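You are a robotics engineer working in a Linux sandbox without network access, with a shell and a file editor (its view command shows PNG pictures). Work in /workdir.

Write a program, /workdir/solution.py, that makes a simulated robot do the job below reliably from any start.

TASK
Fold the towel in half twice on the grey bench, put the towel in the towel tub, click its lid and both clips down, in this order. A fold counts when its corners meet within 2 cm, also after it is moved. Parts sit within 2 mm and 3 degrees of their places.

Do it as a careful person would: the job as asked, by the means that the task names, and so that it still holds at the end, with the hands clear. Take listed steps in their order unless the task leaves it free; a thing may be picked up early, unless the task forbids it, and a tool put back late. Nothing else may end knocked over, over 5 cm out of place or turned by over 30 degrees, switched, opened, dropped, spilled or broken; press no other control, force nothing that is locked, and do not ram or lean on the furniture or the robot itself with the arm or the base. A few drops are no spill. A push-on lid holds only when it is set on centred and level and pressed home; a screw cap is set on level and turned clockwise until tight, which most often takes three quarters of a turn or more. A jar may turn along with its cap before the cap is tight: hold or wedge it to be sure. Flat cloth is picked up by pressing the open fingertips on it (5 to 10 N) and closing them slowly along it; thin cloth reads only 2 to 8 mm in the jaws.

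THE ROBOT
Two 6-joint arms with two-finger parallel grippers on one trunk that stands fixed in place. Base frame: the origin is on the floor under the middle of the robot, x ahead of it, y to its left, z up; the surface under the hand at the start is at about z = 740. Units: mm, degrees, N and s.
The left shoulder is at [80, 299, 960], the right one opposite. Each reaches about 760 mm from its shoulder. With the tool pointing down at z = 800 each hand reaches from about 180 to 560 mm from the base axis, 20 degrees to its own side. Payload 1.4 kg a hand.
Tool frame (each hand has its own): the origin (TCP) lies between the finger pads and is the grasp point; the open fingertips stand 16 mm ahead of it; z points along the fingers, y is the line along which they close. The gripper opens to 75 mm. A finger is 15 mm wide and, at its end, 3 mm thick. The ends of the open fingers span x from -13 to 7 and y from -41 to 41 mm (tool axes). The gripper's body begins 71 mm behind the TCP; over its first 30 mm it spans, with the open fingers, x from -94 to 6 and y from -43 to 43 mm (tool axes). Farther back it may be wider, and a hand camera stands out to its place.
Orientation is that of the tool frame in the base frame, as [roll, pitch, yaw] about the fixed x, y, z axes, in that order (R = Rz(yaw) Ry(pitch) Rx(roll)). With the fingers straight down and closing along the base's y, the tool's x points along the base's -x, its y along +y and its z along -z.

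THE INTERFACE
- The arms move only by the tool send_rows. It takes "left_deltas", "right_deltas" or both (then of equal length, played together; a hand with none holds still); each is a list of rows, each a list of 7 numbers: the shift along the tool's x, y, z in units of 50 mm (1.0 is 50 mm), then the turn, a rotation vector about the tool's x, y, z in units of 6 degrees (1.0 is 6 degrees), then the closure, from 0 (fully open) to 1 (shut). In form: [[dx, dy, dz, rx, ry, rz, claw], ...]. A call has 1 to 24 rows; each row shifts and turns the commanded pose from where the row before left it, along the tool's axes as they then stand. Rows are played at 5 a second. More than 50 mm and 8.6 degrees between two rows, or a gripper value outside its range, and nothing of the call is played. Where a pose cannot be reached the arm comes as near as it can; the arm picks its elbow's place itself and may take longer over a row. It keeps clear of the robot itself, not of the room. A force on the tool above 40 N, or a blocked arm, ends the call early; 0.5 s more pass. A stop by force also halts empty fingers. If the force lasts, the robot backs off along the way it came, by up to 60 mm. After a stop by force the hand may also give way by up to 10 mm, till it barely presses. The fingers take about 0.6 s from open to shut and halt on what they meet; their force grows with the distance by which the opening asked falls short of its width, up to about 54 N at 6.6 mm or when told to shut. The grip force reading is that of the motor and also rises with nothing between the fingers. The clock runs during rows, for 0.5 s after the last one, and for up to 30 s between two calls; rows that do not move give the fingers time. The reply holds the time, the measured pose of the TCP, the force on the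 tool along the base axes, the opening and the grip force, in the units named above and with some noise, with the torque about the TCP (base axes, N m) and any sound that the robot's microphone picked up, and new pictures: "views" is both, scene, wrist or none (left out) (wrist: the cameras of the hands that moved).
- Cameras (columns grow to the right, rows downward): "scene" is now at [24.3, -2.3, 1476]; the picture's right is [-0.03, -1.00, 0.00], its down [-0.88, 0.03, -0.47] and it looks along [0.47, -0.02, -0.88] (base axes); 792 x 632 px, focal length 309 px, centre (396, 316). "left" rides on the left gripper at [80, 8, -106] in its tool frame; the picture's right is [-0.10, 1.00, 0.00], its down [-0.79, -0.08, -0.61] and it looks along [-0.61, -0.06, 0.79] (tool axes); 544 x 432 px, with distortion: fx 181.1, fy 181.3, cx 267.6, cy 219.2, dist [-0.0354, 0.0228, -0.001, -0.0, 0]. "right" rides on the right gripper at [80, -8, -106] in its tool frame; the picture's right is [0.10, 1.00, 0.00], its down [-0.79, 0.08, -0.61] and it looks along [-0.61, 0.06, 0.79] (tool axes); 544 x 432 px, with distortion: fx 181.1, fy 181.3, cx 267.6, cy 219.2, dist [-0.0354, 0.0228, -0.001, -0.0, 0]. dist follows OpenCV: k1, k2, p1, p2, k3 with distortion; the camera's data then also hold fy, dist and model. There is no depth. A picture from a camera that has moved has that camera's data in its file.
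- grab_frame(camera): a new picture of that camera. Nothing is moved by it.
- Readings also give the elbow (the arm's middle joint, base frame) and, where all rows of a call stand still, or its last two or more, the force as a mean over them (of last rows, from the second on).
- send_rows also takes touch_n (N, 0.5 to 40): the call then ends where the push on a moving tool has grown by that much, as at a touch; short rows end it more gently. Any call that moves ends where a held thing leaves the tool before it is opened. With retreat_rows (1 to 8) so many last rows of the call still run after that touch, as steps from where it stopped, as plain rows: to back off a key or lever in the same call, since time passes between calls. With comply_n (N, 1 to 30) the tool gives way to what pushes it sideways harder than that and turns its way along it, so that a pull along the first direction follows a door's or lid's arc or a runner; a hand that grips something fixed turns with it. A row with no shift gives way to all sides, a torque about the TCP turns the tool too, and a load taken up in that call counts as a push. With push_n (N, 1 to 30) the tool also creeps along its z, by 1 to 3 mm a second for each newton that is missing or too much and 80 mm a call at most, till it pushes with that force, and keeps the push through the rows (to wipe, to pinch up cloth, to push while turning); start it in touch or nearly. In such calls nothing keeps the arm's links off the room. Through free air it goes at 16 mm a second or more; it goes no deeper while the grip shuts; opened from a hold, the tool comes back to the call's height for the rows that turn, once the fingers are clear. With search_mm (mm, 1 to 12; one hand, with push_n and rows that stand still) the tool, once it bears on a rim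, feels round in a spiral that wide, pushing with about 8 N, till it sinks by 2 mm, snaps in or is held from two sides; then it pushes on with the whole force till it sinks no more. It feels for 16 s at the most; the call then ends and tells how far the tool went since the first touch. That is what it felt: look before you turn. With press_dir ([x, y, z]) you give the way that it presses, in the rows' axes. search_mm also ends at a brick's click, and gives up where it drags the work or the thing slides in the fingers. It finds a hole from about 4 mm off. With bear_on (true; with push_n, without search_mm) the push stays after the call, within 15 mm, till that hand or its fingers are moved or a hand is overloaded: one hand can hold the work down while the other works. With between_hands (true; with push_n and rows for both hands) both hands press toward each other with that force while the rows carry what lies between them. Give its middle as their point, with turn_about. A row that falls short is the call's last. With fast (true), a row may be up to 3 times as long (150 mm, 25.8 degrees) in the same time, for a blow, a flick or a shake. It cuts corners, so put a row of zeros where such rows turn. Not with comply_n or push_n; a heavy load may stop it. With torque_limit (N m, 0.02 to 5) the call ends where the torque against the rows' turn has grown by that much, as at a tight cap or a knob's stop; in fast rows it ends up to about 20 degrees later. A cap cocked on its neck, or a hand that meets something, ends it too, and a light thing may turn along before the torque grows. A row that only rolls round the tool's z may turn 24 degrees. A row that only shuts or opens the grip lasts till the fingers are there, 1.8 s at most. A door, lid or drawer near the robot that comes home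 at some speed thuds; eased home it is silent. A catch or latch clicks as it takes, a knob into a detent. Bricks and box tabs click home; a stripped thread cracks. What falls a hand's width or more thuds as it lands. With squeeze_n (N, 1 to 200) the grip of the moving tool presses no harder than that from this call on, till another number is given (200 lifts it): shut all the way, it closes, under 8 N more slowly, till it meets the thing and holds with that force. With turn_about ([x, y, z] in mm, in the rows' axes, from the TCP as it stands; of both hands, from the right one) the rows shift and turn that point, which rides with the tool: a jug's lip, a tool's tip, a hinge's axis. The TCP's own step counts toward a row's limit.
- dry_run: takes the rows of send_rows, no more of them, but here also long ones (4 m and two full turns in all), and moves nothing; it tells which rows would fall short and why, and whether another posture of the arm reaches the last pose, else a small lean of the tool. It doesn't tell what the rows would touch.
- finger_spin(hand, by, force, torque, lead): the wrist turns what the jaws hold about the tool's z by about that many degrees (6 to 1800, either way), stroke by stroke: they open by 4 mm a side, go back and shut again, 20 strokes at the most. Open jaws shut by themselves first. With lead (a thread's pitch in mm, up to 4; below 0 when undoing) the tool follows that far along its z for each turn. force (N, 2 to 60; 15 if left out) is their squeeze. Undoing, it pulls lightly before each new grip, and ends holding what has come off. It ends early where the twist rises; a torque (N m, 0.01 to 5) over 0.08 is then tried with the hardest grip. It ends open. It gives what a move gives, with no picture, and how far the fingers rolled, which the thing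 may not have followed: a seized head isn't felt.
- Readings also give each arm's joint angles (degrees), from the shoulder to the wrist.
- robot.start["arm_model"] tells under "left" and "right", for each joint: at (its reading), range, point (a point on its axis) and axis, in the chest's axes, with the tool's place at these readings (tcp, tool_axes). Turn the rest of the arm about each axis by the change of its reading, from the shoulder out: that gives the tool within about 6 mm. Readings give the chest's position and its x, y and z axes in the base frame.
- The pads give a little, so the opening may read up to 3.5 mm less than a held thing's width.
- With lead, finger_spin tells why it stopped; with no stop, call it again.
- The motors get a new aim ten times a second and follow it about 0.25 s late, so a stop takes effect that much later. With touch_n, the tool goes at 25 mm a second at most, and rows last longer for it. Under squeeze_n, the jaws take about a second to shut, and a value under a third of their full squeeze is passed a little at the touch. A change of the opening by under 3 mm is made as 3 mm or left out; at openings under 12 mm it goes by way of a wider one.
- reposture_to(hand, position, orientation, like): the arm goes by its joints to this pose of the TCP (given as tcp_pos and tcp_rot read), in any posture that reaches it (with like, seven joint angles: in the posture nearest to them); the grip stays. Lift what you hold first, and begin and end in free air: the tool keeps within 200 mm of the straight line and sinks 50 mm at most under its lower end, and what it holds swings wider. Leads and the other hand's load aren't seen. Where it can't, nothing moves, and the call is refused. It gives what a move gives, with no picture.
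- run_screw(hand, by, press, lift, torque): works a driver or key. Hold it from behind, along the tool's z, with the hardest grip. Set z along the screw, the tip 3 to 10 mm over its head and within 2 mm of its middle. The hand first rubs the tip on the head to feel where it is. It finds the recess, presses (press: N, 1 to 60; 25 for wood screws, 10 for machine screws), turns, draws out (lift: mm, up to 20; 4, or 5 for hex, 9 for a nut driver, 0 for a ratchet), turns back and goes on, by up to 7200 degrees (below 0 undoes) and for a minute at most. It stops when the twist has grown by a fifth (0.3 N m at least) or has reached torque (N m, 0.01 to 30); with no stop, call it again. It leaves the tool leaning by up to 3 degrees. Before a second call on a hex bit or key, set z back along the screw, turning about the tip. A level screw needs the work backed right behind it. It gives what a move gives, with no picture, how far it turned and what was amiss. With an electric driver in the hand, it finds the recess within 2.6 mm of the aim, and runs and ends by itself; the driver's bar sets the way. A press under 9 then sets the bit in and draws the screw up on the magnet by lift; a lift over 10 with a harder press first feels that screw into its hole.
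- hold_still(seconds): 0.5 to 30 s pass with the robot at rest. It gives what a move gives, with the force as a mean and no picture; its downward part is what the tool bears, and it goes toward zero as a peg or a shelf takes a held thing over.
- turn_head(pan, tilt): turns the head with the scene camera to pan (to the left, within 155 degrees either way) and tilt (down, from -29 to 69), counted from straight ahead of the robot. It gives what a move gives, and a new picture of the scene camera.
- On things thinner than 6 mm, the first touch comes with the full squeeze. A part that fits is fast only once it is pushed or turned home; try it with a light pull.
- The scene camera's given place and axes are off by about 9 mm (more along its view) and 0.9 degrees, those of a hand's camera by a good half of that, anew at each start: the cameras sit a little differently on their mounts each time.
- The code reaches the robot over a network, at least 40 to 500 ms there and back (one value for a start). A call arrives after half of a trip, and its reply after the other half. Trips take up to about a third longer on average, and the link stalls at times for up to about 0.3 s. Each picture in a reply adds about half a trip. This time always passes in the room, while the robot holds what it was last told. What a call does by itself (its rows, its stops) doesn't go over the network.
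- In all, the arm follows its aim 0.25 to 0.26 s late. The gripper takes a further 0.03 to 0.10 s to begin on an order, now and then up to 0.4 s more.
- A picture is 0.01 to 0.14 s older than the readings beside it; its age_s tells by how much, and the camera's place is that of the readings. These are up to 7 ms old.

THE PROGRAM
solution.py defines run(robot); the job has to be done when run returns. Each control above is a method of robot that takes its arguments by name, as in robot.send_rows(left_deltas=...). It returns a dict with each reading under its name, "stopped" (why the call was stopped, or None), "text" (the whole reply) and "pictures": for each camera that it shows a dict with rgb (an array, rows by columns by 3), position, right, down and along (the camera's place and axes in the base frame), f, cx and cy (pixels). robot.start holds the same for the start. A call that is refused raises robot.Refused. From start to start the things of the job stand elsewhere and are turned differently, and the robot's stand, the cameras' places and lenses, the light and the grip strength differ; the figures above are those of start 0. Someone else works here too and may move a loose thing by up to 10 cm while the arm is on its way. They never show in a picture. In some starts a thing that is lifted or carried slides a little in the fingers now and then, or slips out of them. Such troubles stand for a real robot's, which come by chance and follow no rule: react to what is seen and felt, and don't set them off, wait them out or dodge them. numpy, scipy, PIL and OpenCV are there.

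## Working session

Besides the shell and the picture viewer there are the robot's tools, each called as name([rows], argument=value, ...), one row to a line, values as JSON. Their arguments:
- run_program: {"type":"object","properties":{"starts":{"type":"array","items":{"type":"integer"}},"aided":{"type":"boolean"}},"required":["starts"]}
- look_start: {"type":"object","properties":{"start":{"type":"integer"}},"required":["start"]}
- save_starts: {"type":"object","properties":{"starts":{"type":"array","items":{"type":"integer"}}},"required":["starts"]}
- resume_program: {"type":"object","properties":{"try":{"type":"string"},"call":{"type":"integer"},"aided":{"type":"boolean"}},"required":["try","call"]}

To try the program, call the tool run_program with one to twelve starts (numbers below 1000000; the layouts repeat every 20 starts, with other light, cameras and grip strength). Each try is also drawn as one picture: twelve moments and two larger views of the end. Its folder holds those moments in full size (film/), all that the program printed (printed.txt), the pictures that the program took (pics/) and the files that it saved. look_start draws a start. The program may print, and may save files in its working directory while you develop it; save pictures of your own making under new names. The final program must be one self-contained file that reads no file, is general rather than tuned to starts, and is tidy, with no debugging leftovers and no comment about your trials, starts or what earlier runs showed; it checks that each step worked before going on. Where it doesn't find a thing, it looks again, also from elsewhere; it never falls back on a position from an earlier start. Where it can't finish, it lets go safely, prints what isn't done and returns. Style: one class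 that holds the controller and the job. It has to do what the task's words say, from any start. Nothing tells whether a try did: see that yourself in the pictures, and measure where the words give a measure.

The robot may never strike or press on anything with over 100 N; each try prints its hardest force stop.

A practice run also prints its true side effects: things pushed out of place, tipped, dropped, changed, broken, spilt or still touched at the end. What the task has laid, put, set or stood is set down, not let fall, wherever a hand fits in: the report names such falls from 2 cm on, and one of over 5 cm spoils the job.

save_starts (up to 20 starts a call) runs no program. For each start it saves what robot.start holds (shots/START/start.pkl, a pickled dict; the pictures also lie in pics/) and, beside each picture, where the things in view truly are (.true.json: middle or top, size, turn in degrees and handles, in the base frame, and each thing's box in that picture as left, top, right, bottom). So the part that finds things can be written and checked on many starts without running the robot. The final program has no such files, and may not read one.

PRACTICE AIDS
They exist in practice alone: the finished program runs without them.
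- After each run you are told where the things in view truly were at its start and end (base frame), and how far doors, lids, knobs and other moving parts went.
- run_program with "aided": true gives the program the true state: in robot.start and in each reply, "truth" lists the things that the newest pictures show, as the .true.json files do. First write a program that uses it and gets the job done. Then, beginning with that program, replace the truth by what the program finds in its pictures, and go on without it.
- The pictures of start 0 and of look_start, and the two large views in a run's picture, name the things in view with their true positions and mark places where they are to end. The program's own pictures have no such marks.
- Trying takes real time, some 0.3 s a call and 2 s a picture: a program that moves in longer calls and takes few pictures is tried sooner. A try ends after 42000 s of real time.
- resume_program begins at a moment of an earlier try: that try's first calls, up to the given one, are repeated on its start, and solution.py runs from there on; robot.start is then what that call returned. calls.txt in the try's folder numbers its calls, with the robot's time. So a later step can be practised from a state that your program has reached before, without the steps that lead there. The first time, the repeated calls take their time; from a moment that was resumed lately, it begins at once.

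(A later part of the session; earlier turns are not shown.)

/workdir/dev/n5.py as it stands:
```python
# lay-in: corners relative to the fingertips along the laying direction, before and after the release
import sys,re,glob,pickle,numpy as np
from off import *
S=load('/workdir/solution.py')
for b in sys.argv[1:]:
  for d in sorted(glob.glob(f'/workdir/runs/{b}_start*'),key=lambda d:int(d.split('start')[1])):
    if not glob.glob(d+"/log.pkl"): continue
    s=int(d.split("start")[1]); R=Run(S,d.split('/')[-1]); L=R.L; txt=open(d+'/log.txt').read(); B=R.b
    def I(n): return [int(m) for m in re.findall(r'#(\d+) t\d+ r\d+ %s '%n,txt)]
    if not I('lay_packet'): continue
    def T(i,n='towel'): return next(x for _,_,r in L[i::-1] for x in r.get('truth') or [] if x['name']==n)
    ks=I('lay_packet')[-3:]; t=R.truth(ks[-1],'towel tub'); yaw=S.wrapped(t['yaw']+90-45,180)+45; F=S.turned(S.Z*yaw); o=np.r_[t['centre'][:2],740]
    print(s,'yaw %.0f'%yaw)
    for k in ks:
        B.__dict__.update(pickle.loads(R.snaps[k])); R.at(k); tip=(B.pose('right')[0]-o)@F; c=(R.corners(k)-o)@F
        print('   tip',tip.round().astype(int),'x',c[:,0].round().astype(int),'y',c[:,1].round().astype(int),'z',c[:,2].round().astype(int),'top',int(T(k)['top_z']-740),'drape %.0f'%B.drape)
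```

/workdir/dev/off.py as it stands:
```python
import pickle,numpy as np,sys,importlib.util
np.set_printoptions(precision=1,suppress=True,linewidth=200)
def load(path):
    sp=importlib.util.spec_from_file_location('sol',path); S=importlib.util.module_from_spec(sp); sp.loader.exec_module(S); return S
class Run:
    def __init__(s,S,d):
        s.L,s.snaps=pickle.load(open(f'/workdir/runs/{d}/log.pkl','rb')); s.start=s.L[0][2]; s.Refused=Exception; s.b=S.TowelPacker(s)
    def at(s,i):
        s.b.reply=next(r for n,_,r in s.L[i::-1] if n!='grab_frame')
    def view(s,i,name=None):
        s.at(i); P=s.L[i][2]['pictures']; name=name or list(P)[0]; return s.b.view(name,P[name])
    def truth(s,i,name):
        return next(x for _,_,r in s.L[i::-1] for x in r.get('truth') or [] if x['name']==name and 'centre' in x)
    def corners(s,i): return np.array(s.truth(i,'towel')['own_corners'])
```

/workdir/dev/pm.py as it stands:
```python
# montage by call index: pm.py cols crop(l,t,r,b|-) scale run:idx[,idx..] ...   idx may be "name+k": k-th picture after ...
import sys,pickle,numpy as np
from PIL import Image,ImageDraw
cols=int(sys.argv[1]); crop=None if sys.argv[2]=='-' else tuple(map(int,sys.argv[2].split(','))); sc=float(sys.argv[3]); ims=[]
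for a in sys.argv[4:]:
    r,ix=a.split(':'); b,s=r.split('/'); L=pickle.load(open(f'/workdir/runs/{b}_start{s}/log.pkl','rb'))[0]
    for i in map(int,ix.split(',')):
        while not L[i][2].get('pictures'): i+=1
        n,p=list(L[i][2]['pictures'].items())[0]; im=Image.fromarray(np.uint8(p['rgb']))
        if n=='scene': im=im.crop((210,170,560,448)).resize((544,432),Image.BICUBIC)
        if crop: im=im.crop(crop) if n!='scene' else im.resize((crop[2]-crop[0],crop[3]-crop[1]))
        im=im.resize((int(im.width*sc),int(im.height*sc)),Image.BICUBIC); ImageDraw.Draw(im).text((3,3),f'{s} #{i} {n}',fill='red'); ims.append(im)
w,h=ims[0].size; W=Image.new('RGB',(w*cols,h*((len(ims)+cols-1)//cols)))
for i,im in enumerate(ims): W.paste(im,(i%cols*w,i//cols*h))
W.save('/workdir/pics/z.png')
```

run_program(starts=[222,223,224,225,226,227,230,233,234,236,237,238], aided=true)

```text
start 222: the program ran to its end; ended at 535 s after 220 calls; force stops 0; side effects: none; picture: runs/052_start222/film.png
truly, at the start (base frame, mm): towel middle [339.0, -205.0, 742.0], its own corners [[197.0, -382.0, 743.0], [477.0, -381.0, 741.0], [488.0, -30.0, 741.0], [193.0, -29.0, 741.0]], 95% lying open; grey bench top [419.0, 250.0, 740.0], turned -90.0 degrees; towel tub top [569.0, 120.0, 744.0], turned 92.0 degrees; towel tub middle [569.0, 120.0, 769.0], turned 92.0 degrees; blue tub lid middle [284.0, 181.0, 758.0], turned -87.0 degrees; crumpled t-shirt middle [322.0, 445.0, 770.0], its own corners (two of the hem, then the upper outer ends) [[245.0, 465.0, 742.0], [311.0, 416.0, 744.0], [310.0, 359.0, 741.0], [267.0, 534.0, 741.0]], the middle of its top edge [421.0, 420.0, 749.0], 18% lying open; left tub clip middle [278.0, 313.0, 754.0], turned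 to 99.9 degrees (shut 0.0, open 100.0); right tub clip middle [290.0, 49.0, 754.0], turned to 99.9 degrees (shut 0.0, open 100.0); folded orange t-shirt middle [322.0, 735.0, 771.0], turned -89.0 degrees; folded orange t-shirt middle [331.0, 728.0, 750.0], turned -91.0 degrees
truly, at the end (base frame, mm): grey bench top [419.0, 250.0, 740.0], turned -90.0 degrees; towel tub middle [557.0, 113.0, 769.0], turned 92.0 degrees; blue tub lid middle [557.0, 113.0, 808.0], turned -88.0 degrees; crumpled t-shirt middle [322.0, 445.0, 770.0], its own corners (two of the hem, then the upper outer ends) [[245.0, 465.0, 742.0], [311.0, 416.0, 744.0], [310.0, 359.0, 741.0], [267.0, 534.0, 741.0]], the middle of its top edge [421.0, 420.0, 749.0], 18% lying open; folded orange t-shirt middle [322.0, 735.0, 771.0], turned -89.0 degrees; folded orange t-shirt middle [331.0, 728.0, 750.0], turned -91.0 degrees
truly, parts that move: left tub clip turns from 0 (shut) to 100 (open) degrees: 99.9 at the start, -0 to 99.9 on the way, -0 at the end; right tub clip turns from 0 (shut) to 100 (open) degrees: 99.9 at the start, -0 to 99.9 on the way, -0 at the end
The towel lies folded in the tub, and the lid and both clips are down.

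start 223: the program ran to its end; ended at 277 s after 124 calls; force stops 0; side effects: none; picture: runs/052_start223/film.png
truly, at the start (base frame, mm): towel middle [463.0, -212.0, 742.0], its own corners [[319.0, -388.0, 743.0], [600.0, -389.0, 741.0], [613.0, -38.0, 741.0], [318.0, -35.0, 741.0]], 95% lying open; grey bench top [519.0, 250.0, 740.0], turned -90.0 degrees; towel tub top [652.0, 154.0, 744.0], turned 69.0 degrees; towel tub middle [652.0, 154.0, 769.0], turned 69.0 degrees; blue tub lid middle [389.0, 155.0, 758.0], turned -90.0 degrees; crumpled t-shirt middle [422.0, 445.0, 770.0], its own corners (two of the hem, then the upper outer ends) [[345.0, 465.0, 742.0], [411.0, 416.0, 744.0], [410.0, 359.0, 741.0], [367.0, 534.0, 741.0]], the middle of its top edge [521.0, 420.0, 749.0], 18% lying open; left tub clip middle [389.0, 288.0, 754.0], turned to 99.9 degrees (shut 0.0, open 100.0); right tub clip middle [389.0, 22.0, 754.0], turned to 99.9 degrees (shut 0.0, open 100.0); folded orange t-shirt middle [422.0, 735.0, 771.0], turned -89.0 degrees; folded orange t-shirt middle [431.0, 728.0, 750.0], turned -91.0 degrees
truly, at the end (base frame, mm): grey bench top [519.0, 250.0, 740.0], turned -90.0 degrees; towel tub middle [649.0, 137.0, 769.0], turned 68.0 degrees; blue tub lid middle [649.0, 137.0, 808.0], turned -112.0 degrees; crumpled t-shirt middle [422.0, 445.0, 770.0], its own corners (two of the hem, then the upper outer ends) [[345.0, 465.0, 742.0], [411.0, 416.0, 744.0], [410.0, 359.0, 741.0], [367.0, 534.0, 741.0]], the middle of its top edge [521.0, 420.0, 749.0], 18% lying open; folded orange t-shirt middle [422.0, 735.0, 771.0], turned -89.0 degrees; folded orange t-shirt middle [431.0, 728.0, 750.0],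 turned -91.0 degrees
truly, parts that move: left tub clip turns from 0 (shut) to 100 (open) degrees: 99.9 at the start, -0 to 99.9 on the way, -0 at the end; right tub clip turns from 0 (shut) to 100 (open) degrees: 99.9 at the start, -0 to 99.9 on the way, -0 at the end; mailer front wall turns from 90 (shut) to 0 (open) degrees: 0 at the start, 0 to 0 on the way, 0 at the end
The towel lies folded in the tub, and the lid and both clips are down.

start 224: the program ran to its end; ended at 284 s after 121 calls; force stops 0; side effects: none; picture: runs/052_start224/film.png
truly, at the start (base frame, mm): towel middle [389.0, -155.0, 742.0], its own corners [[247.0, -332.0, 743.0], [527.0, -331.0, 741.0], [538.0, 20.0, 741.0], [243.0, 21.0, 741.0]], 95% lying open; grey bench top [469.0, 300.0, 740.0], turned -90.0 degrees; towel tub top [599.0, 161.0, 744.0], turned 96.0 degrees; towel tub middle [599.0, 161.0, 769.0], turned 96.0 degrees; blue tub lid middle [336.0, 170.0, 758.0], turned -86.0 degrees; right tub clip middle [345.0, 38.0, 754.0], turned to 99.9 degrees (shut 0.0, open 100.0); left tub clip middle [328.0, 303.0, 754.0], turned to 99.9 degrees (shut 0.0, open 100.0); crumpled t-shirt middle [372.0, 495.0, 770.0], its own corners (two of the hem, then the upper outer ends) [[295.0, 515.0, 742.0], [361.0, 466.0, 744.0], [360.0, 409.0, 741.0], [317.0, 584.0, 741.0]], the middle of its top edge [471.0, 470.0, 749.0], 18% lying open
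truly, at the end (base frame, mm): grey bench top [469.0, 300.0, 740.0], turned -90.0 degrees; towel tub middle [591.0, 161.0, 769.0], turned 97.0 degrees; blue tub lid middle [591.0, 161.0, 808.0], turned -83.0 degrees; crumpled t-shirt middle [372.0, 495.0, 770.0], its own corners (two of the hem, then the upper outer ends) [[295.0, 515.0, 742.0], [361.0, 466.0, 744.0], [360.0, 409.0, 741.0], [317.0, 584.0, 741.0]], the middle of its top edge [471.0, 470.0, 749.0], 18% lying open; folded orange t-shirt middle [372.0, 785.0, 771.0], turned -89.0 degrees; folded orange t-shirt middle [381.0, 778.0, 750.0], turned -91.0 degrees
truly, parts that move: right tub clip turns from 0 (shut) to 100 (open) degrees: 99.9 at the start, -0 to 99.9 on the way, -0 at the end; left tub clip turns from 0 (shut) to 100 (open) degrees: 99.9 at the start, -0 to 99.9 on the way, -0 at the end
The towel lies folded in the tub, and the lid and both clips are down.

start 225: the program ran to its end; ended at 301 s after 130 calls; force stops 0; side effects: none; picture: runs/052_start225/film.png
truly, at the start (base frame, mm): towel middle [407.0, -41.0, 742.0], its own corners [[253.0, -208.0, 743.0], [532.0, -227.0, 741.0], [568.0, 123.0, 741.0], [273.0, 145.0, 741.0]], 94% lying open; grey bench top [519.0, 400.0, 740.0], turned -90.0 degrees; towel tub top [672.0, 378.0, 744.0], turned -8.0 degrees; towel tub middle [672.0, 378.0, 769.0], turned -8.0 degrees; blue tub lid middle [380.0, 329.0, 758.0], turned -95.0 degrees; right tub clip middle [369.0, 197.0, 754.0], turned to 99.9 degrees (shut 0.0, open 100.0); left tub clip middle [391.0, 461.0, 754.0], turned to 99.9 degrees (shut 0.0, open 100.0); crumpled t-shirt middle [422.0, 595.0, 770.0], its own corners (two of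 the hem, then the upper outer ends) [[345.0, 615.0, 742.0], [411.0, 566.0, 744.0], [410.0, 509.0, 741.0], [367.0, 684.0, 741.0]], the middle of its top edge [521.0, 570.0, 749.0], 18% lying open
truly, at the end (base frame, mm): grey bench top [519.0, 400.0, 740.0], turned -90.0 degrees; towel tub middle [664.0, 376.0, 769.0], turned -9.0 degrees; blue tub lid middle [664.0, 376.0, 808.0], turned -9.0 degrees; crumpled t-shirt middle [422.0, 595.0, 770.0], its own corners (two of the hem, then the upper outer ends) [[345.0, 615.0, 742.0], [411.0, 566.0, 744.0], [410.0, 509.0, 741.0], [367.0, 684.0, 741.0]], the middle of its top edge [521.0, 570.0, 749.0], 18% lying open; left tub clip middle [545.0, 394.0, 785.0], turned to -0.0 degrees (shut 0.0, open 100.0); folded orange t-shirt middle [422.0, 885.0, 771.0], turned -89.0 degrees; folded orange t-shirt middle [431.0, 878.0, 750.0], turned -91.0 degrees
truly, parts that move: right tub clip turns from 0 (shut) to 100 (open) degrees: 99.9 at the start, -0 to 99.9 on the way, -0 at the end; left tub clip turns from 0 (shut) to 100 (open) degrees: 99.9 at the start, -0 to 99.9 on the way, -0 at the end; mailer front wall turns from 90 (shut) to 0 (open) degrees: 0 at the start, 0 to 0 on the way, 0 at the end
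The towel lies folded in the tub, and the lid and both clips are down.

start 226: the program ran to its end; ended at 279 s after 128 calls; force stops 0; side effects: none; picture: runs/052_start226/film.png
truly, at the start (base frame, mm): towel middle [389.0, -155.0, 742.0], its own corners [[247.0, -332.0, 743.0], [527.0, -331.0, 741.0], [538.0, 20.0, 741.0], [243.0, 21.0, 741.0]], 95% lying open; grey bench top [469.0, 300.0, 740.0], turned -90.0 degrees; towel tub top [614.0, 160.0, 744.0], turned 168.0 degrees; towel tub middle [614.0, 160.0, 769.0], turned 168.0 degrees; blue tub lid middle [332.0, 173.0, 758.0], turned -92.0 degrees; right tub clip middle [327.0, 40.0, 754.0], turned to 99.9 degrees (shut 0.0, open 100.0); left tub clip middle [337.0, 305.0, 754.0], turned to 99.9 degrees (shut 0.0, open 100.0); crumpled t-shirt middle [372.0, 495.0, 770.0], its own corners (two of the hem, then the upper outer ends) [[295.0, 515.0, 742.0], [361.0, 466.0, 744.0], [360.0, 409.0, 741.0], [317.0, 584.0, 741.0]], the middle of its top edge [471.0, 470.0, 749.0], 18% lying open
truly, at the end (base frame, mm): grey bench top [469.0, 300.0, 740.0], turned -90.0 degrees; towel tub middle [610.0, 153.0, 769.0], turned 168.0 degrees; blue tub lid middle [610.0, 153.0, 808.0], turned -12.0 degrees; crumpled t-shirt middle [372.0, 495.0, 770.0], its own corners (two of the hem, then the upper outer ends) [[295.0, 515.0, 742.0], [361.0, 466.0, 744.0], [360.0, 409.0, 741.0], [317.0, 584.0, 741.0]], the middle of its top edge [471.0, 470.0, 749.0], 18% lying open; folded orange t-shirt middle [372.0, 785.0, 771.0], turned -89.0 degrees; folded orange t-shirt middle [381.0, 778.0, 750.0], turned -91.0 degrees
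truly, parts that move: right tub clip turns from 0 (shut) to 100 (open) degrees: 99.9 at the start, -0 to 99.9 on the way, -0 at the end; left tub clip turns from 0 (shut) to 100 (open) degrees: 99.9 at the start, 0 to 99.9 on the way, -0 at the end
The towel lies folded in the tub, and the lid and both clips are down.

start 227: the program ran to its end; ended at 276 s after 126 calls; force stops 0; side effects: none; picture: runs/052_start227/film.png
truly, at the start (base frame, mm): towel middle [389.0, -155.0, 742.0], its own corners [[247.0, -332.0, 743.0], [527.0, -331.0, 741.0], [538.0, 20.0, 741.0], [243.0, 21.0, 741.0]], 95% lying open; grey bench top [469.0, 300.0, 740.0], turned -90.0 degrees; towel tub top [595.0, 138.0, 744.0], turned -3.0 degrees; towel tub middle [595.0, 138.0, 769.0], turned -3.0 degrees; blue tub lid middle [339.0, 156.0, 758.0], turned -94.0 degrees; right tub clip middle [331.0, 24.0, 754.0], turned to 99.9 degrees (shut 0.0, open 100.0); left tub clip middle [347.0, 289.0, 754.0], turned to 99.9 degrees (shut 0.0, open 100.0); crumpled t-shirt middle [372.0, 495.0, 770.0], its own corners (two of the hem, then the upper outer ends) [[295.0, 515.0, 742.0], [361.0, 466.0, 744.0], [360.0, 409.0, 741.0], [317.0, 584.0, 741.0]], the middle of its top edge [471.0, 470.0, 749.0], 18% lying open
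truly, at the end (base frame, mm): grey bench top [469.0, 300.0, 740.0], turned -90.0 degrees; towel tub middle [578.0, 142.0, 769.0], turned -3.0 degrees; blue tub lid middle [578.0, 142.0, 808.0], turned -3.0 degrees; crumpled t-shirt middle [372.0, 495.0, 770.0], its own corners (two of the hem, then the upper outer ends) [[295.0, 515.0, 742.0], [361.0, 466.0, 744.0], [360.0, 409.0, 741.0], [317.0, 584.0, 741.0]], the middle of its top edge [471.0, 470.0, 749.0], 18% lying open; folded orange t-shirt middle [372.0, 785.0, 771.0], turned -89.0 degrees; folded orange t-shirt middle [381.0, 778.0, 750.0], turned -91.0 degrees
truly, parts that move: right tub clip turns from 0 (shut) to 100 (open) degrees: 99.9 at the start, -0 to 99.9 on the way, -0 at the end; left tub clip turns from 0 (shut) to 100 (open) degrees: 99.9 at the start, -0 to 99.9 on the way, -0 at the end
The towel lies folded in the tub, and the lid and both clips are down.

start 230: the program ran to its end; ended at 387 s after 176 calls; force stops 0; side effects: none; picture: runs/052_start230/film.png
truly, at the start (base frame, mm): towel middle [401.0, -167.0, 742.0], its own corners [[258.0, -343.0, 743.0], [539.0, -343.0, 741.0], [550.0, 8.0, 741.0], [255.0, 10.0, 741.0]], 93% lying open; grey bench top [469.0, 300.0, 740.0], turned -90.0 degrees; towel tub top [584.0, 193.0, 744.0], turned 93.0 degrees; towel tub middle [584.0, 193.0, 769.0], turned 93.0 degrees; blue tub lid middle [340.0, 162.0, 758.0], turned -87.0 degrees; crumpled t-shirt middle [372.0, 495.0, 770.0], its own corners (two of the hem, then the upper outer ends) [[295.0, 515.0, 742.0], [361.0, 466.0, 744.0], [360.0, 409.0, 741.0], [317.0, 584.0, 741.0]], the middle of its top edge [471.0, 470.0, 749.0], 18% lying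 open; right tub clip middle [347.0, 30.0, 754.0], turned to 99.9 degrees (shut 0.0, open 100.0); left tub clip middle [334.0, 294.0, 754.0], turned to 99.9 degrees (shut 0.0, open 100.0); folded orange t-shirt middle [372.0, 785.0, 771.0], turned -89.0 degrees; folded orange t-shirt middle [381.0, 778.0, 750.0], turned -91.0 degrees
truly, at the end (base frame, mm): grey bench top [469.0, 300.0, 740.0], turned -90.0 degrees; towel tub middle [569.0, 185.0, 769.0], turned 93.0 degrees; blue tub lid middle [569.0, 185.0, 808.0], turned -87.0 degrees; crumpled t-shirt middle [372.0, 495.0, 770.0], its own corners (two of the hem, then the upper outer ends) [[295.0, 515.0, 742.0], [361.0, 466.0, 744.0], [360.0, 409.0, 741.0], [317.0, 584.0, 741.0]], the middle of its top edge [471.0, 470.0, 749.0], 18% lying open; folded orange t-shirt middle [372.0, 785.0, 771.0], turned -89.0 degrees; folded orange t-shirt middle [381.0, 778.0, 750.0], turned -91.0 degrees; left tub clip middle [562.0, 305.0, 785.0], turned to -0.0 degrees (shut 0.0, open 100.0)
truly, parts that move: right tub clip turns from 0 (shut) to 100 (open) degrees: 99.9 at the start, -0 to 99.9 on the way, -0 at the end; left tub clip turns from 0 (shut) to 100 (open) degrees: 99.9 at the start, -0 to 99.9 on the way, -0 at the end
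The towel lies folded in the tub, and the lid and both clips are down.

start 233: the program ran to its end; ended at 321 s after 131 calls; force stops 0; side effects: none; picture: runs/052_start233/film.png
truly, at the start (base frame, mm): towel middle [405.0, -31.0, 742.0], its own corners [[252.0, -199.0, 743.0], [532.0, -215.0, 741.0], [564.0, 135.0, 741.0], [270.0, 153.0, 741.0]], 94% lying open; grey bench top [519.0, 400.0, 740.0], turned -90.0 degrees; towel tub top [643.0, 328.0, 744.0], turned -7.0 degrees; towel tub middle [643.0, 328.0, 769.0], turned -7.0 degrees; blue tub lid middle [387.0, 296.0, 758.0], turned -92.0 degrees; right tub clip middle [382.0, 163.0, 754.0], turned to 99.9 degrees (shut 0.0, open 100.0); left tub clip middle [392.0, 428.0, 754.0], turned to 99.9 degrees (shut 0.0, open 100.0); crumpled t-shirt middle [422.0, 595.0, 770.0], its own corners (two of the hem, then the upper outer ends) [[345.0, 615.0, 742.0], [411.0, 566.0, 744.0], [410.0, 509.0, 741.0], [367.0, 684.0, 741.0]], the middle of its top edge [521.0, 570.0, 749.0], 18% lying open
truly, at the end (base frame, mm): grey bench top [519.0, 400.0, 740.0], turned -90.0 degrees; towel tub middle [629.0, 329.0, 769.0], turned -7.0 degrees; blue tub lid middle [629.0, 329.0, 808.0], turned -7.0 degrees; crumpled t-shirt middle [422.0, 595.0, 770.0], its own corners (two of the hem, then the upper outer ends) [[345.0, 615.0, 742.0], [411.0, 566.0, 744.0], [410.0, 509.0, 741.0], [367.0, 684.0, 741.0]], the middle of its top edge [521.0, 570.0, 749.0], 18% lying open; left tub clip middle [509.0, 343.0, 785.0], turned to -0.0 degrees (shut 0.0, open 100.0); folded orange t-shirt middle [422.0, 885.0, 771.0], turned -89.0 degrees; folded orange t-shirt middle [431.0, 878.0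, 750.0], turned -91.0 degrees
truly, parts that move: right tub clip turns from 0 (shut) to 100 (open) degrees: 99.9 at the start, -0 to 99.9 on the way, -0 at the end; left tub clip turns from 0 (shut) to 100 (open) degrees: 99.9 at the start, -0 to 99.9 on the way, -0 at the end; mailer right front ear turns from 90 (shut) to 0 (open) degrees: -0 at the start, -0 to -0 on the way, -0 at the end; mailer front wall turns from 90 (shut) to 0 (open) degrees: 0 at the start, 0 to 0 on the way, 0 at the end
The towel lies folded in the tub, and the lid and both clips are down.

start 234: the program ran to its end; ended at 337 s after 132 calls; force stops 0; side effects: none; picture: runs/052_start234/film.png
truly, at the start (base frame, mm): towel middle [414.0, -149.0, 742.0], its own corners [[266.0, -321.0, 743.0], [546.0, -330.0, 741.0], [569.0, 21.0, 741.0], [274.0, 32.0, 741.0]], 94% lying open; grey bench top [519.0, 300.0, 740.0], turned -90.0 degrees; towel tub top [643.0, 203.0, 744.0], turned -171.0 degrees; towel tub middle [643.0, 203.0, 769.0], turned -171.0 degrees; blue tub lid middle [380.0, 209.0, 758.0], turned -91.0 degrees; left tub clip middle [383.0, 341.0, 754.0], turned to 99.9 degrees (shut 0.0, open 100.0); right tub clip middle [378.0, 76.0, 754.0], turned to 99.9 degrees (shut 0.0, open 100.0); crumpled t-shirt middle [422.0, 495.0, 770.0], its own corners (two of the hem, then the upper outer ends) [[345.0, 515.0, 742.0], [411.0, 466.0, 744.0], [410.0, 409.0, 741.0], [367.0, 584.0, 741.0]], the middle of its top edge [521.0, 470.0, 749.0], 18% lying open
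truly, at the end (base frame, mm): grey bench top [519.0, 300.0, 740.0], turned -90.0 degrees; towel tub middle [631.0, 200.0, 769.0], turned -171.0 degrees; blue tub lid middle [631.0, 200.0, 808.0], turned 9.0 degrees; crumpled t-shirt middle [422.0, 495.0, 770.0], its own corners (two of the hem, then the upper outer ends) [[345.0, 515.0, 742.0], [411.0, 466.0, 744.0], [410.0, 409.0, 741.0], [367.0, 584.0, 741.0]], the middle of its top edge [521.0, 470.0, 749.0], 18% lying open; folded orange t-shirt middle [422.0, 785.0, 771.0], turned -89.0 degrees; folded orange t-shirt middle [431.0, 778.0, 750.0], turned -91.0 degrees
truly, parts that move: left tub clip turns from 0 (shut) to 100 (open) degrees: 99.9 at the start, -0 to 99.9 on the way, -0 at the end; right tub clip turns from 0 (shut) to 100 (open) degrees: 99.9 at the start, -0 to 99.9 on the way, -0 at the end; mailer right front ear turns from 90 (shut) to 0 (open) degrees: -0 at the start, -0 to -0 on the way, -0 at the end; mailer front wall turns from 90 (shut) to 0 (open) degrees: 0 at the start, 0 to 0 on the way, 0 at the end
The towel lies folded in the tub, and the lid and both clips are down.

start 236: the program ran to its end; ended at 254 s after 123 calls; force stops 0; side effects: none; picture: runs/052_start236/film.png
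truly, at the start (base frame, mm): towel middle [395.0, -116.0, 742.0], its own corners [[253.0, -294.0, 743.0], [534.0, -292.0, 741.0], [543.0, 59.0, 741.0], [248.0, 59.0, 741.0]], 93% lying open; grey bench top [469.0, 350.0, 740.0], turned -90.0 degrees; towel tub top [600.0, 267.0, 744.0], turned -85.0 degrees; towel tub middle [600.0, 267.0, 769.0], turned -85.0 degrees; blue tub lid middle [336.0, 231.0, 758.0], turned 84.0 degrees; right tub clip middle [350.0, 363.0, 754.0], turned to 99.8 degrees (shut 0.0, open 100.0); left tub clip middle [322.0, 99.0, 754.0], turned to 99.8 degrees (shut 0.0, open 100.0); crumpled t-shirt middle [372.0, 545.0, 770.0], its own corners (two of the hem, then the upper outer ends) [[295.0, 565.0, 742.0], [361.0, 516.0, 744.0], [360.0, 459.0, 741.0], [317.0, 634.0, 741.0]], the middle of its top edge [471.0, 520.0, 749.0], 18% lying open
truly, at the end (base frame, mm): grey bench top [469.0, 350.0, 740.0], turned -90.0 degrees; towel tub middle [588.0, 269.0, 769.0], turned -84.0 degrees; blue tub lid middle [588.0, 269.0, 808.0], turned 96.0 degrees; crumpled t-shirt middle [372.0, 545.0, 770.0], its own corners (two of the hem, then the upper outer ends) [[295.0, 565.0, 742.0], [361.0, 516.0, 744.0], [360.0, 459.0, 741.0], [317.0, 634.0, 741.0]], the middle of its top edge [471.0, 520.0, 749.0], 18% lying open; folded orange t-shirt middle [372.0, 835.0, 771.0], turned -89.0 degrees; folded orange t-shirt middle [381.0, 828.0, 750.0], turned -91.0 degrees; right tub clip middle [576.0, 389.0, 785.0], turned to -0.0 degrees (shut 0.0, open 100.0)
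truly, parts that move: right tub clip turns from 0 (shut) to 100 (open) degrees: 99.8 at the start, -0 to 99.8 on the way, -0 at the end; left tub clip turns from 0 (shut) to 100 (open) degrees: 99.8 at the start, -0 to 99.8 on the way, -0 at the end
The towel lies folded in the tub, and the lid and both clips are down.

start 237: the program ran to its end; ended at 281 s after 126 calls; force stops 0; side effects: none; picture: runs/052_start237/film.png
truly, at the start (base frame, mm): towel middle [428.0, -167.0, 742.0], its own corners [[268.0, -328.0, 743.0], [547.0, -357.0, 741.0], [594.0, -9.0, 741.0], [301.0, 23.0, 741.0]], 94% lying open; grey bench top [469.0, 250.0, 740.0], turned -90.0 degrees; towel tub top [607.0, 186.0, 744.0], turned -84.0 degrees; towel tub middle [607.0, 186.0, 769.0], turned -84.0 degrees; blue tub lid middle [346.0, 156.0, 758.0], turned -89.0 degrees; left tub clip middle [343.0, 288.0, 754.0], turned to 99.9 degrees (shut 0.0, open 100.0); right tub clip middle [349.0, 23.0, 754.0], turned to 99.9 degrees (shut 0.0, open 100.0); crumpled t-shirt middle [372.0, 445.0, 770.0], its own corners (two of the hem, then the upper outer ends) [[295.0, 465.0, 742.0], [361.0, 416.0, 744.0], [360.0, 359.0, 741.0], [317.0, 534.0, 741.0]], the middle of its top edge [471.0, 420.0, 749.0], 18% lying open
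truly, at the end (base frame, mm): grey bench top [469.0, 250.0, 740.0], turned -90.0 degrees; towel tub middle [599.0, 187.0, 769.0], turned -84.0 degrees; blue tub lid middle [599.0, 187.0, 808.0], turned -84.0 degrees; crumpled t-shirt middle [372.0, 445.0, 770.0], its own corners (two of the hem, then the upper outer ends) [[295.0, 465.0, 742.0], [361.0, 416.0, 744.0], [360.0, 359.0, 741.0], [317.0, 534.0, 741.0]], the middle of its top edge [471.0, 420.0, 749.0], 18% lying open; folded orange t-shirt middle [372.0, 735.0, 771.0], turned -89.0 degrees; folded orange t-shirt middle [381.0, 728.0, 750.0], turned -91.0 degrees
truly, parts that move: left tub clip turns from 0 (shut) to 100 (open) degrees: 99.9 at the start, -0 to 99.9 on the way, -0 at the end; right tub clip turns from 0 (shut) to 100 (open) degrees: 99.9 at the start, -0 to 99.9 on the way, -0 at the end
The towel lies folded in the tub, and the lid and both clips are down.

start 238: the program ran to its end; ended at 206 s after 90 calls; force stops 0; side effects: none; picture: runs/052_start238/film.png
truly, at the start (base frame, mm): towel middle [460.0, -4.0, 742.0], its own corners [[305.0, -170.0, 743.0], [585.0, -190.0, 741.0], [621.0, 160.0, 741.0], [327.0, 182.0, 741.0]], 94% lying open; grey bench top [519.0, 450.0, 740.0], turned -90.0 degrees; towel tub top [646.0, 409.0, 744.0], turned -101.0 degrees; towel tub middle [646.0, 409.0, 769.0], turned -101.0 degrees; blue tub lid middle [390.0, 349.0, 758.0], turned -89.0 degrees; left tub clip middle [388.0, 482.0, 754.0], turned to 99.9 degrees (shut 0.0, open 100.0); right tub clip middle [392.0, 216.0, 754.0], turned to 99.9 degrees (shut 0.0, open 100.0); crumpled t-shirt middle [422.0, 645.0, 770.0], its own corners (two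 of the hem, then the upper outer ends) [[345.0, 665.0, 742.0], [411.0, 616.0, 744.0], [410.0, 559.0, 741.0], [367.0, 734.0, 741.0]], the middle of its top edge [521.0, 620.0, 749.0], 18% lying open
truly, at the end (base frame, mm): towel middle [373.0, 301.0, 770.0], its own corners [[381.0, 399.0, 788.0], [384.0, 400.0, 779.0], [321.0, 341.0, 777.0], [328.0, 349.0, 795.0]], 16% lying open; grey bench top [519.0, 450.0, 740.0], turned -90.0 degrees; towel tub top [416.0, -56.0, 744.0], turned -90.0 degrees; towel tub middle [416.0, -56.0, 769.0], turned -90.0 degrees; blue tub lid middle [392.0, 353.0, 758.0], turned -89.0 degrees; left tub clip middle [391.0, 485.0, 754.0], turned to 99.9 degrees (shut 0.0, open 100.0); crumpled t-shirt middle [422.0, 645.0, 770.0], its own corners (two of the hem, then the upper outer ends) [[345.0, 665.0, 742.0], [411.0, 616.0, 744.0], [410.0, 559.0, 741.0], [367.0, 734.0, 741.0]], the middle of its top edge [521.0, 620.0, 749.0], 18% lying open; right tub clip middle [393.0, 220.0, 754.0], turned to 99.9 degrees (shut 0.0, open 100.0)
truly, parts that move: left tub clip turns from 0 (shut) to 100 (open) degrees: 99.9 at the start, 99.9 to 99.9 on the way, 99.9 at the end; right tub clip turns from 0 (shut) to 100 (open) degrees: 99.9 at the start, 99.9 to 99.9 on the way, 99.9 at the end; mailer front wall turns from 90 (shut) to 0 (open) degrees: 0 at the start, 0 to 0 on the way, 0 at the end
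Stopped: the towel does not lie inside the tub. Not done: put it in the tub, click the lid on, click both clips down, slide the tub back.
```

```bash
cd /workdir/dev; cp job.py job_052.py; cp core.py core_052.py; ls ../runs/052*/log.pkl; for s in 222 223 224 225 226 227 230 233 234 236 237 238; do f=../runs/052_start$s/log.txt; echo "$s pinches $(grep -c '^#.* pinch ' $f) drags $(($(grep -c '^#.* drag_towel ' $f)/3)) slides $(($(grep -c '^#.* slide_folded ' $f)/2)) grips $(grep -c 'take_hems .*o7[45]' $f) handle $(grep -c '^#.* take_handle .*o1[0-9]\.' $f) | F1 $(grep '^#.* first_fold' $f | tail -1 | grep -o 'd [0-9]* [0-9]*') | F2 $(grep '^#.* second_fold' $f | tail -1 | grep -o 'd [0-9 ]* x[0-9]*') | tub $(grep '^#.* lay_packet' $f | tail -1 | grep -o 'd [0-9 ]* x[0-9]*\|top [0-9]*' | tr '\n' ' ')"; done; sed -n '/take_packet (/,$p' ../runs/052_start238/log.txt | cut -c1-200
```

```text
../runs/052_start222/log.pkl
../runs/052_start223/log.pkl
../runs/052_start224/log.pkl
../runs/052_start225/log.pkl
../runs/052_start226/log.pkl
../runs/052_start227/log.pkl
../runs/052_start230/log.pkl
../runs/052_start233/log.pkl
../runs/052_start234/log.pkl
../runs/052_start236/log.pkl
../runs/052_start237/log.pkl
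../runs/052_start238/log.pkl
222 pinches 4 drags 4 slides 3 grips 2 handle 3 | F1 d  
d 5 5 | F2 d 3 5 2 5 x6 | tub d 5 4 6 10 x9 top 759 
223 pinches 1 drags 1 slides 1 grips 2 handle 1 | F1 d  
d 10 6 | F2 d 9 4 2 8 x9 | tub d 6 5 10 12 x15 top 762 
224 pinches 1 drags 1 slides 1 grips 2 handle 1 | F1 d  
d 4 7 | F2 d 4 5 5 8 x7 | tub d 5 4 5 8 x6 top 759 
225 pinches 1 drags 1 slides 2 grips 2 handle 2 | F1 d  
d 8 6 | F2 d 7 5 8 11 x15 | tub d 4 4 11 13 x14 top 759 
226 pinches 1 drags 1 slides 3 grips 2 handle 2 | F1 d  
d 4 4 | F2 d 6 5 8 7 x7 | tub d 3 4 11 10 x10 top 770 
227 pinches 1 drags 1 slides 2 grips 2 handle 2 | F1 d  
d 13 7 | F2 d 9 7 5 9 x13 | tub d 8 7 15 22 x21 top 764 
230 pinches 3 drags 5 slides 1 grips 2 handle 1 | F1 d  
d 8 10 | F2 d 6 9 4 9 x10 | tub d 7 11 3 11 x13 top 786 
233 pinches 1 drags 1 slides 3 grips 2 handle 2 | F1 d  
d 7 7 | F2 d 6 7 4 9 x10 | tub d 7 4 3 9 x9 top 758 
234 pinches 2 drags 1 slides 1 grips 2 handle 2 | F1 d  
d 6 4 | F2 d 3 4 5 5 x7 | tub d 4 7 7 13 x11 top 760 
236 pinches 1 drags 1 slides 1 grips 2 handle 1 | F1 d  
d 6 6 | F2 d 4 6 7 7 x10 | tub d 5 6 9 13 x13 top 772 
237 pinches 1 drags 1 slides 1 grips 2 handle 1 | F1 d  
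d 9 7 | F2 d 7 6 4 6 x9 | tub d 4 6 4 8 x7 top 758 
238 pinches 1 drags 1 slides 1 grips 2 handle 0 | F1 d  
d 8 7 | F2 d 8 6 4 13 x12 | tub d 9 55 58 85 x82 top 813 
    take_packet (157 15.0)
#62 t153 r401 fetch_tub  l(381 51 33) e5 o2.7 | d 7 6 4 13 x12 c0(483 -106 989) c3(485 -110 990) top 991 tub(416 -56 769 -90 0)
#63 t155 r408 release  l(375 55 128) e7 o29.7 | d 7 6 4 13 x11 c0(483 -106 989) c3(485 -110 990) top 991
    refine (left (tub) 0)(410 -62 91)
#65 t159 r421 park  l(260 561 239) e1 o29.7 | 
    refine (scene (tub) 0)(372 332 91)
    refine (scene (tub) 0.52)(365 331 91)
#70 t167 r448 lay_packet  r(350 217 227) e67 o4.9 | d 9 36 3 42 x36 c0(375 194 989) c3(376 191 989) top 989
    refine (scene (tub) 0)(365 331 91)
#73 t172 r466 lay_packet  r(432 -113 240) e2 o4.9 | d 6 9 6 19 x14 c0(485 -105 988) c3(486 -111 991) top 993
    refine (scene (tub) 0.54)(364 331 91)
#76 t178 r486 lay_packet  r(351 217 230) e66 o4.9 | d 10 38 3 44 x38 c0(378 194 990) c3(379 191 990) top 990
#79 t185 r515 lay_packet  r(364 357 46) e44 o5.1 | d 20 21 28 54 x47 c0(389 361 809) c3(386 334 802) top 813 lid(392 353 750 -89 0) clips 100 100
#81 t189 r532 lay_packet  r(362 360 97) e40 o29.7 | d 9 55 58 85 x82 c0(381 399 788) c3(369 347 813) top 813
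#83 t196 r540 park  r(262 -558 240) e3 o29.7 | d 9 20 73 86 x84 c0(381 399 788) c3(328 349 795) top 813
    refine (scene (tub) 0)(364 331 91)
    refine (scene (tub) 0.96)(417 -57 90)
PRINT Stopped: the towel does not lie inside the tub. Not done: put it in the tub, click the lid on, click both clips down, slide the tub back.
#86 t199 r544 release  l(259 559 315) e6 o74.5 | 
#87 t201 r545 park  l(259 560 238) e2 o74.5 | 
#88 t204 r547 release  r(261 -560 315) e5 o74.5 | 
#89 t206 r548 park  r(260 -561 240) e1 o74.5 | 
END d 9 20 73 86 x84 c0(381 399 788) c3(328 349 795) top 813 tub(416 -56 769 -90 0) lid(392 353 750 -89 0) clips 100 100
```

```bash
cd /workdir/dev; python3 pm.py 3 - 0.8 052/238:64,66,67; grep -n "refine (left (tub)" ../runs/05[2]*/log.txt ../runs/048*/log.txt | awk -F'refine' '{print substr($1,13,9),$2}' | awk 'NR%2==0' | tr '\n' ';'; grep -E "see_pinch|first_fold|see_side" ../runs/052_start227/log.txt | tail -8 | cut -c1-170;  python3 n5.py 052 | grep -v "^ .*z \[2[0-9][0-9]"
```

```text
start222/  (left (tub) 0.68)(390 -173 91);start223/  (left (tub) 0.76)(402 -127 93);start224/  (left (tub) 0.87)(395 -126 90);start225/  (left (tub) 0.49)(396 -61 0.63);start226/  (left (tub) 0.77)(387 -105 1.8);start227/  (left (tub) 0.80)(390 -122 -0.13);start230/  (left (tub) 0.63)(389 -136 90);start233/  (left (tub) 0.61)(416 -65 -0.78);start234/  (left (tub) 0.73)(406 -67 0.89);start236/  (left (tub) 0.77)(389 -59 91);start237/  (left (tub) 0.77)(577 101 97);start238/  (left (tub) 0.61)(650 415 80);start200/  (left (tub) 0.90)(608 290 78);start201/  (left (tub) 0.76)(600 248 86);start201/  (left (tub) 0.77)(385 -63 91);start202/  (left (tub) 0.72)(377 -107 92);start203/  (left (tub) 0.76)(402 -127 92);start205/  (left (tub) 0.46)(390 -61 0.49);start208/  (left (tub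) 0.65)(384 -69 0.40);start209/  (left (tub) 0.41)(396 -54 91);start211/  (left (tub) 0.64)(402 -94 2.4);start212/  (left (tub) 0.72)(389 -67 89);start215/  (left (tub) 0.50)(460 -102 -1.1);start217/  (left (tub) 0.79)(396 -139 90);start219/  (left (tub) 0.60)(387 -140 90);    see_pinch (right (294 -1.0 2.7) 39)
    see_side (left 255)
    see_pinch (left (261 0.26 1.9) 1.9)
    see_side (right 260)
    see_pinch (right (259 -0.55 7.6) 1.9)
#18 t38 r85 first_fold  l(300 -57 153) e3 o1.9 r(297 -328 155) e1 o1.9 | d 12 14 349 344 x352 c0(288 -365 759) c3(284 -16.0 752) top 906
#19 t42 r103 first_fold  l(472 -60 13.3) e6 o1.9 r(468 -331 10.3) e2 o1.9 | d 15 11 357 359 x360 c0(324 -364 744) c3(330 -7.0 742) top 773
#20 t45 r111 first_fold  l(502 -58 53) e7 o29.8 r(498 -330 56) e4 o30.0 | d 13 7 357 358 x360 c0(324 -363 744) c3(334 -6.0 742) top 755
222 yaw 1
   tip [ 9 51 16] x [66 62 61 65] y [66 70 59 64] z [34 30 37 34] top 38 drape 155
   tip [ 9 65 97] x [66 63 61 65] y [85 84 77 79] z [ 9  5 12 11] top 19 drape 155
223 yaw 1
   tip [10 55 22] x [67 58 60 64] y [63 68 54 58] z [32 23 30 29] top 38 drape 158
   tip [ 8 70 97] x [69 64 61 65] y [81 79 68 71] z [ 9  5 11 10] top 22 drape 158
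224 yaw 1
   tip [25 47 19] x [66 64 64 70] y [61 68 53 57] z [32 24 37 34] top 37 drape 156
   tip [26 61 97] x [65 67 65 69] y [78 76 74 75] z [10  5 13 11] top 19 drape 156
225 yaw 90
   tip [11 52 16] x [58 50 67 67] y [71 73 66 70] z [21 16 18 17] top 27 drape 160
   tip [ 8 69 96] x [58 55 67 69] y [80 78 73 77] z [ 7  5 10  8] top 19 drape 160
226 yaw 91
   tip [15 42 17] x [65 65 70 74] y [58 66 47 56] z [34 26 37 33] top 38 drape 156
   tip [13 61 98] x [64 65 69 73] y [79 77 71 73] z [ 8  5 12 11] top 30 drape 156
227 yaw 90
   tip [14 37 16] x [67 60 65 74] y [66 64 39 60] z [32 32 41 26] top 41 drape 156
   tip [ 8 57 96] x [67 60 70 75] y [82 84 66 69] z [ 9  5 14 10] top 24 drape 156
230 yaw 1
   tip [19 43 21] x [59 50 52 61] y [62 65 56 61] z [28 25 33 30] top 37 drape 156
   tip [18 57 99] x [63 59 50 60] y [80 79 75 80] z [11  5 11 12] top 46 drape 156
233 yaw 89
   tip [14 36 21] x [67 59 65 70] y [60 65 50 59] z [29 23 36 29] top 36 drape 157
   tip [ 9 57 98] x [67 62 65 69] y [73 72 70 72] z [10  5 14 12] top 18 drape 157
234 yaw 91
   tip [16 46 19] x [62 58 65 68] y [66 68 53 57] z [28 25 28 32] top 33 drape 157
   tip [14 65 99] x [63 61 66 69] y [78 77 67 73] z [ 9  5 12 10] top 20 drape 157
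236 yaw 1
   tip [26 43 19] x [63 56 64 68] y [65 69 44 61] z [29 23 36 30] top 36 drape 156
   tip [25 59 96] x [61 58 64 69] y [79 80 70 74] z [10  5 12 10] top 32 drape 156
237 yaw 0
   tip [ 8 48 20] x [62 57 56 66] y [63 65 43 56] z [29 23 39 30] top 39 drape 159
   tip [ 7 64 97] x [62 60 60 65] y [74 72 67 71] z [ 9  5 12 11] top 18 drape 159
238 yaw 0
   tip [-52 413  46] x [-27 -43 -43 -30] y [417 429 375 390] z [69 64 55 62] top 73 drape 157
   tip [-54 416  97] x [-35 -32 -92 -47] y [455 456 395 403] z [48 39 42 73] top 73 drape 157
```

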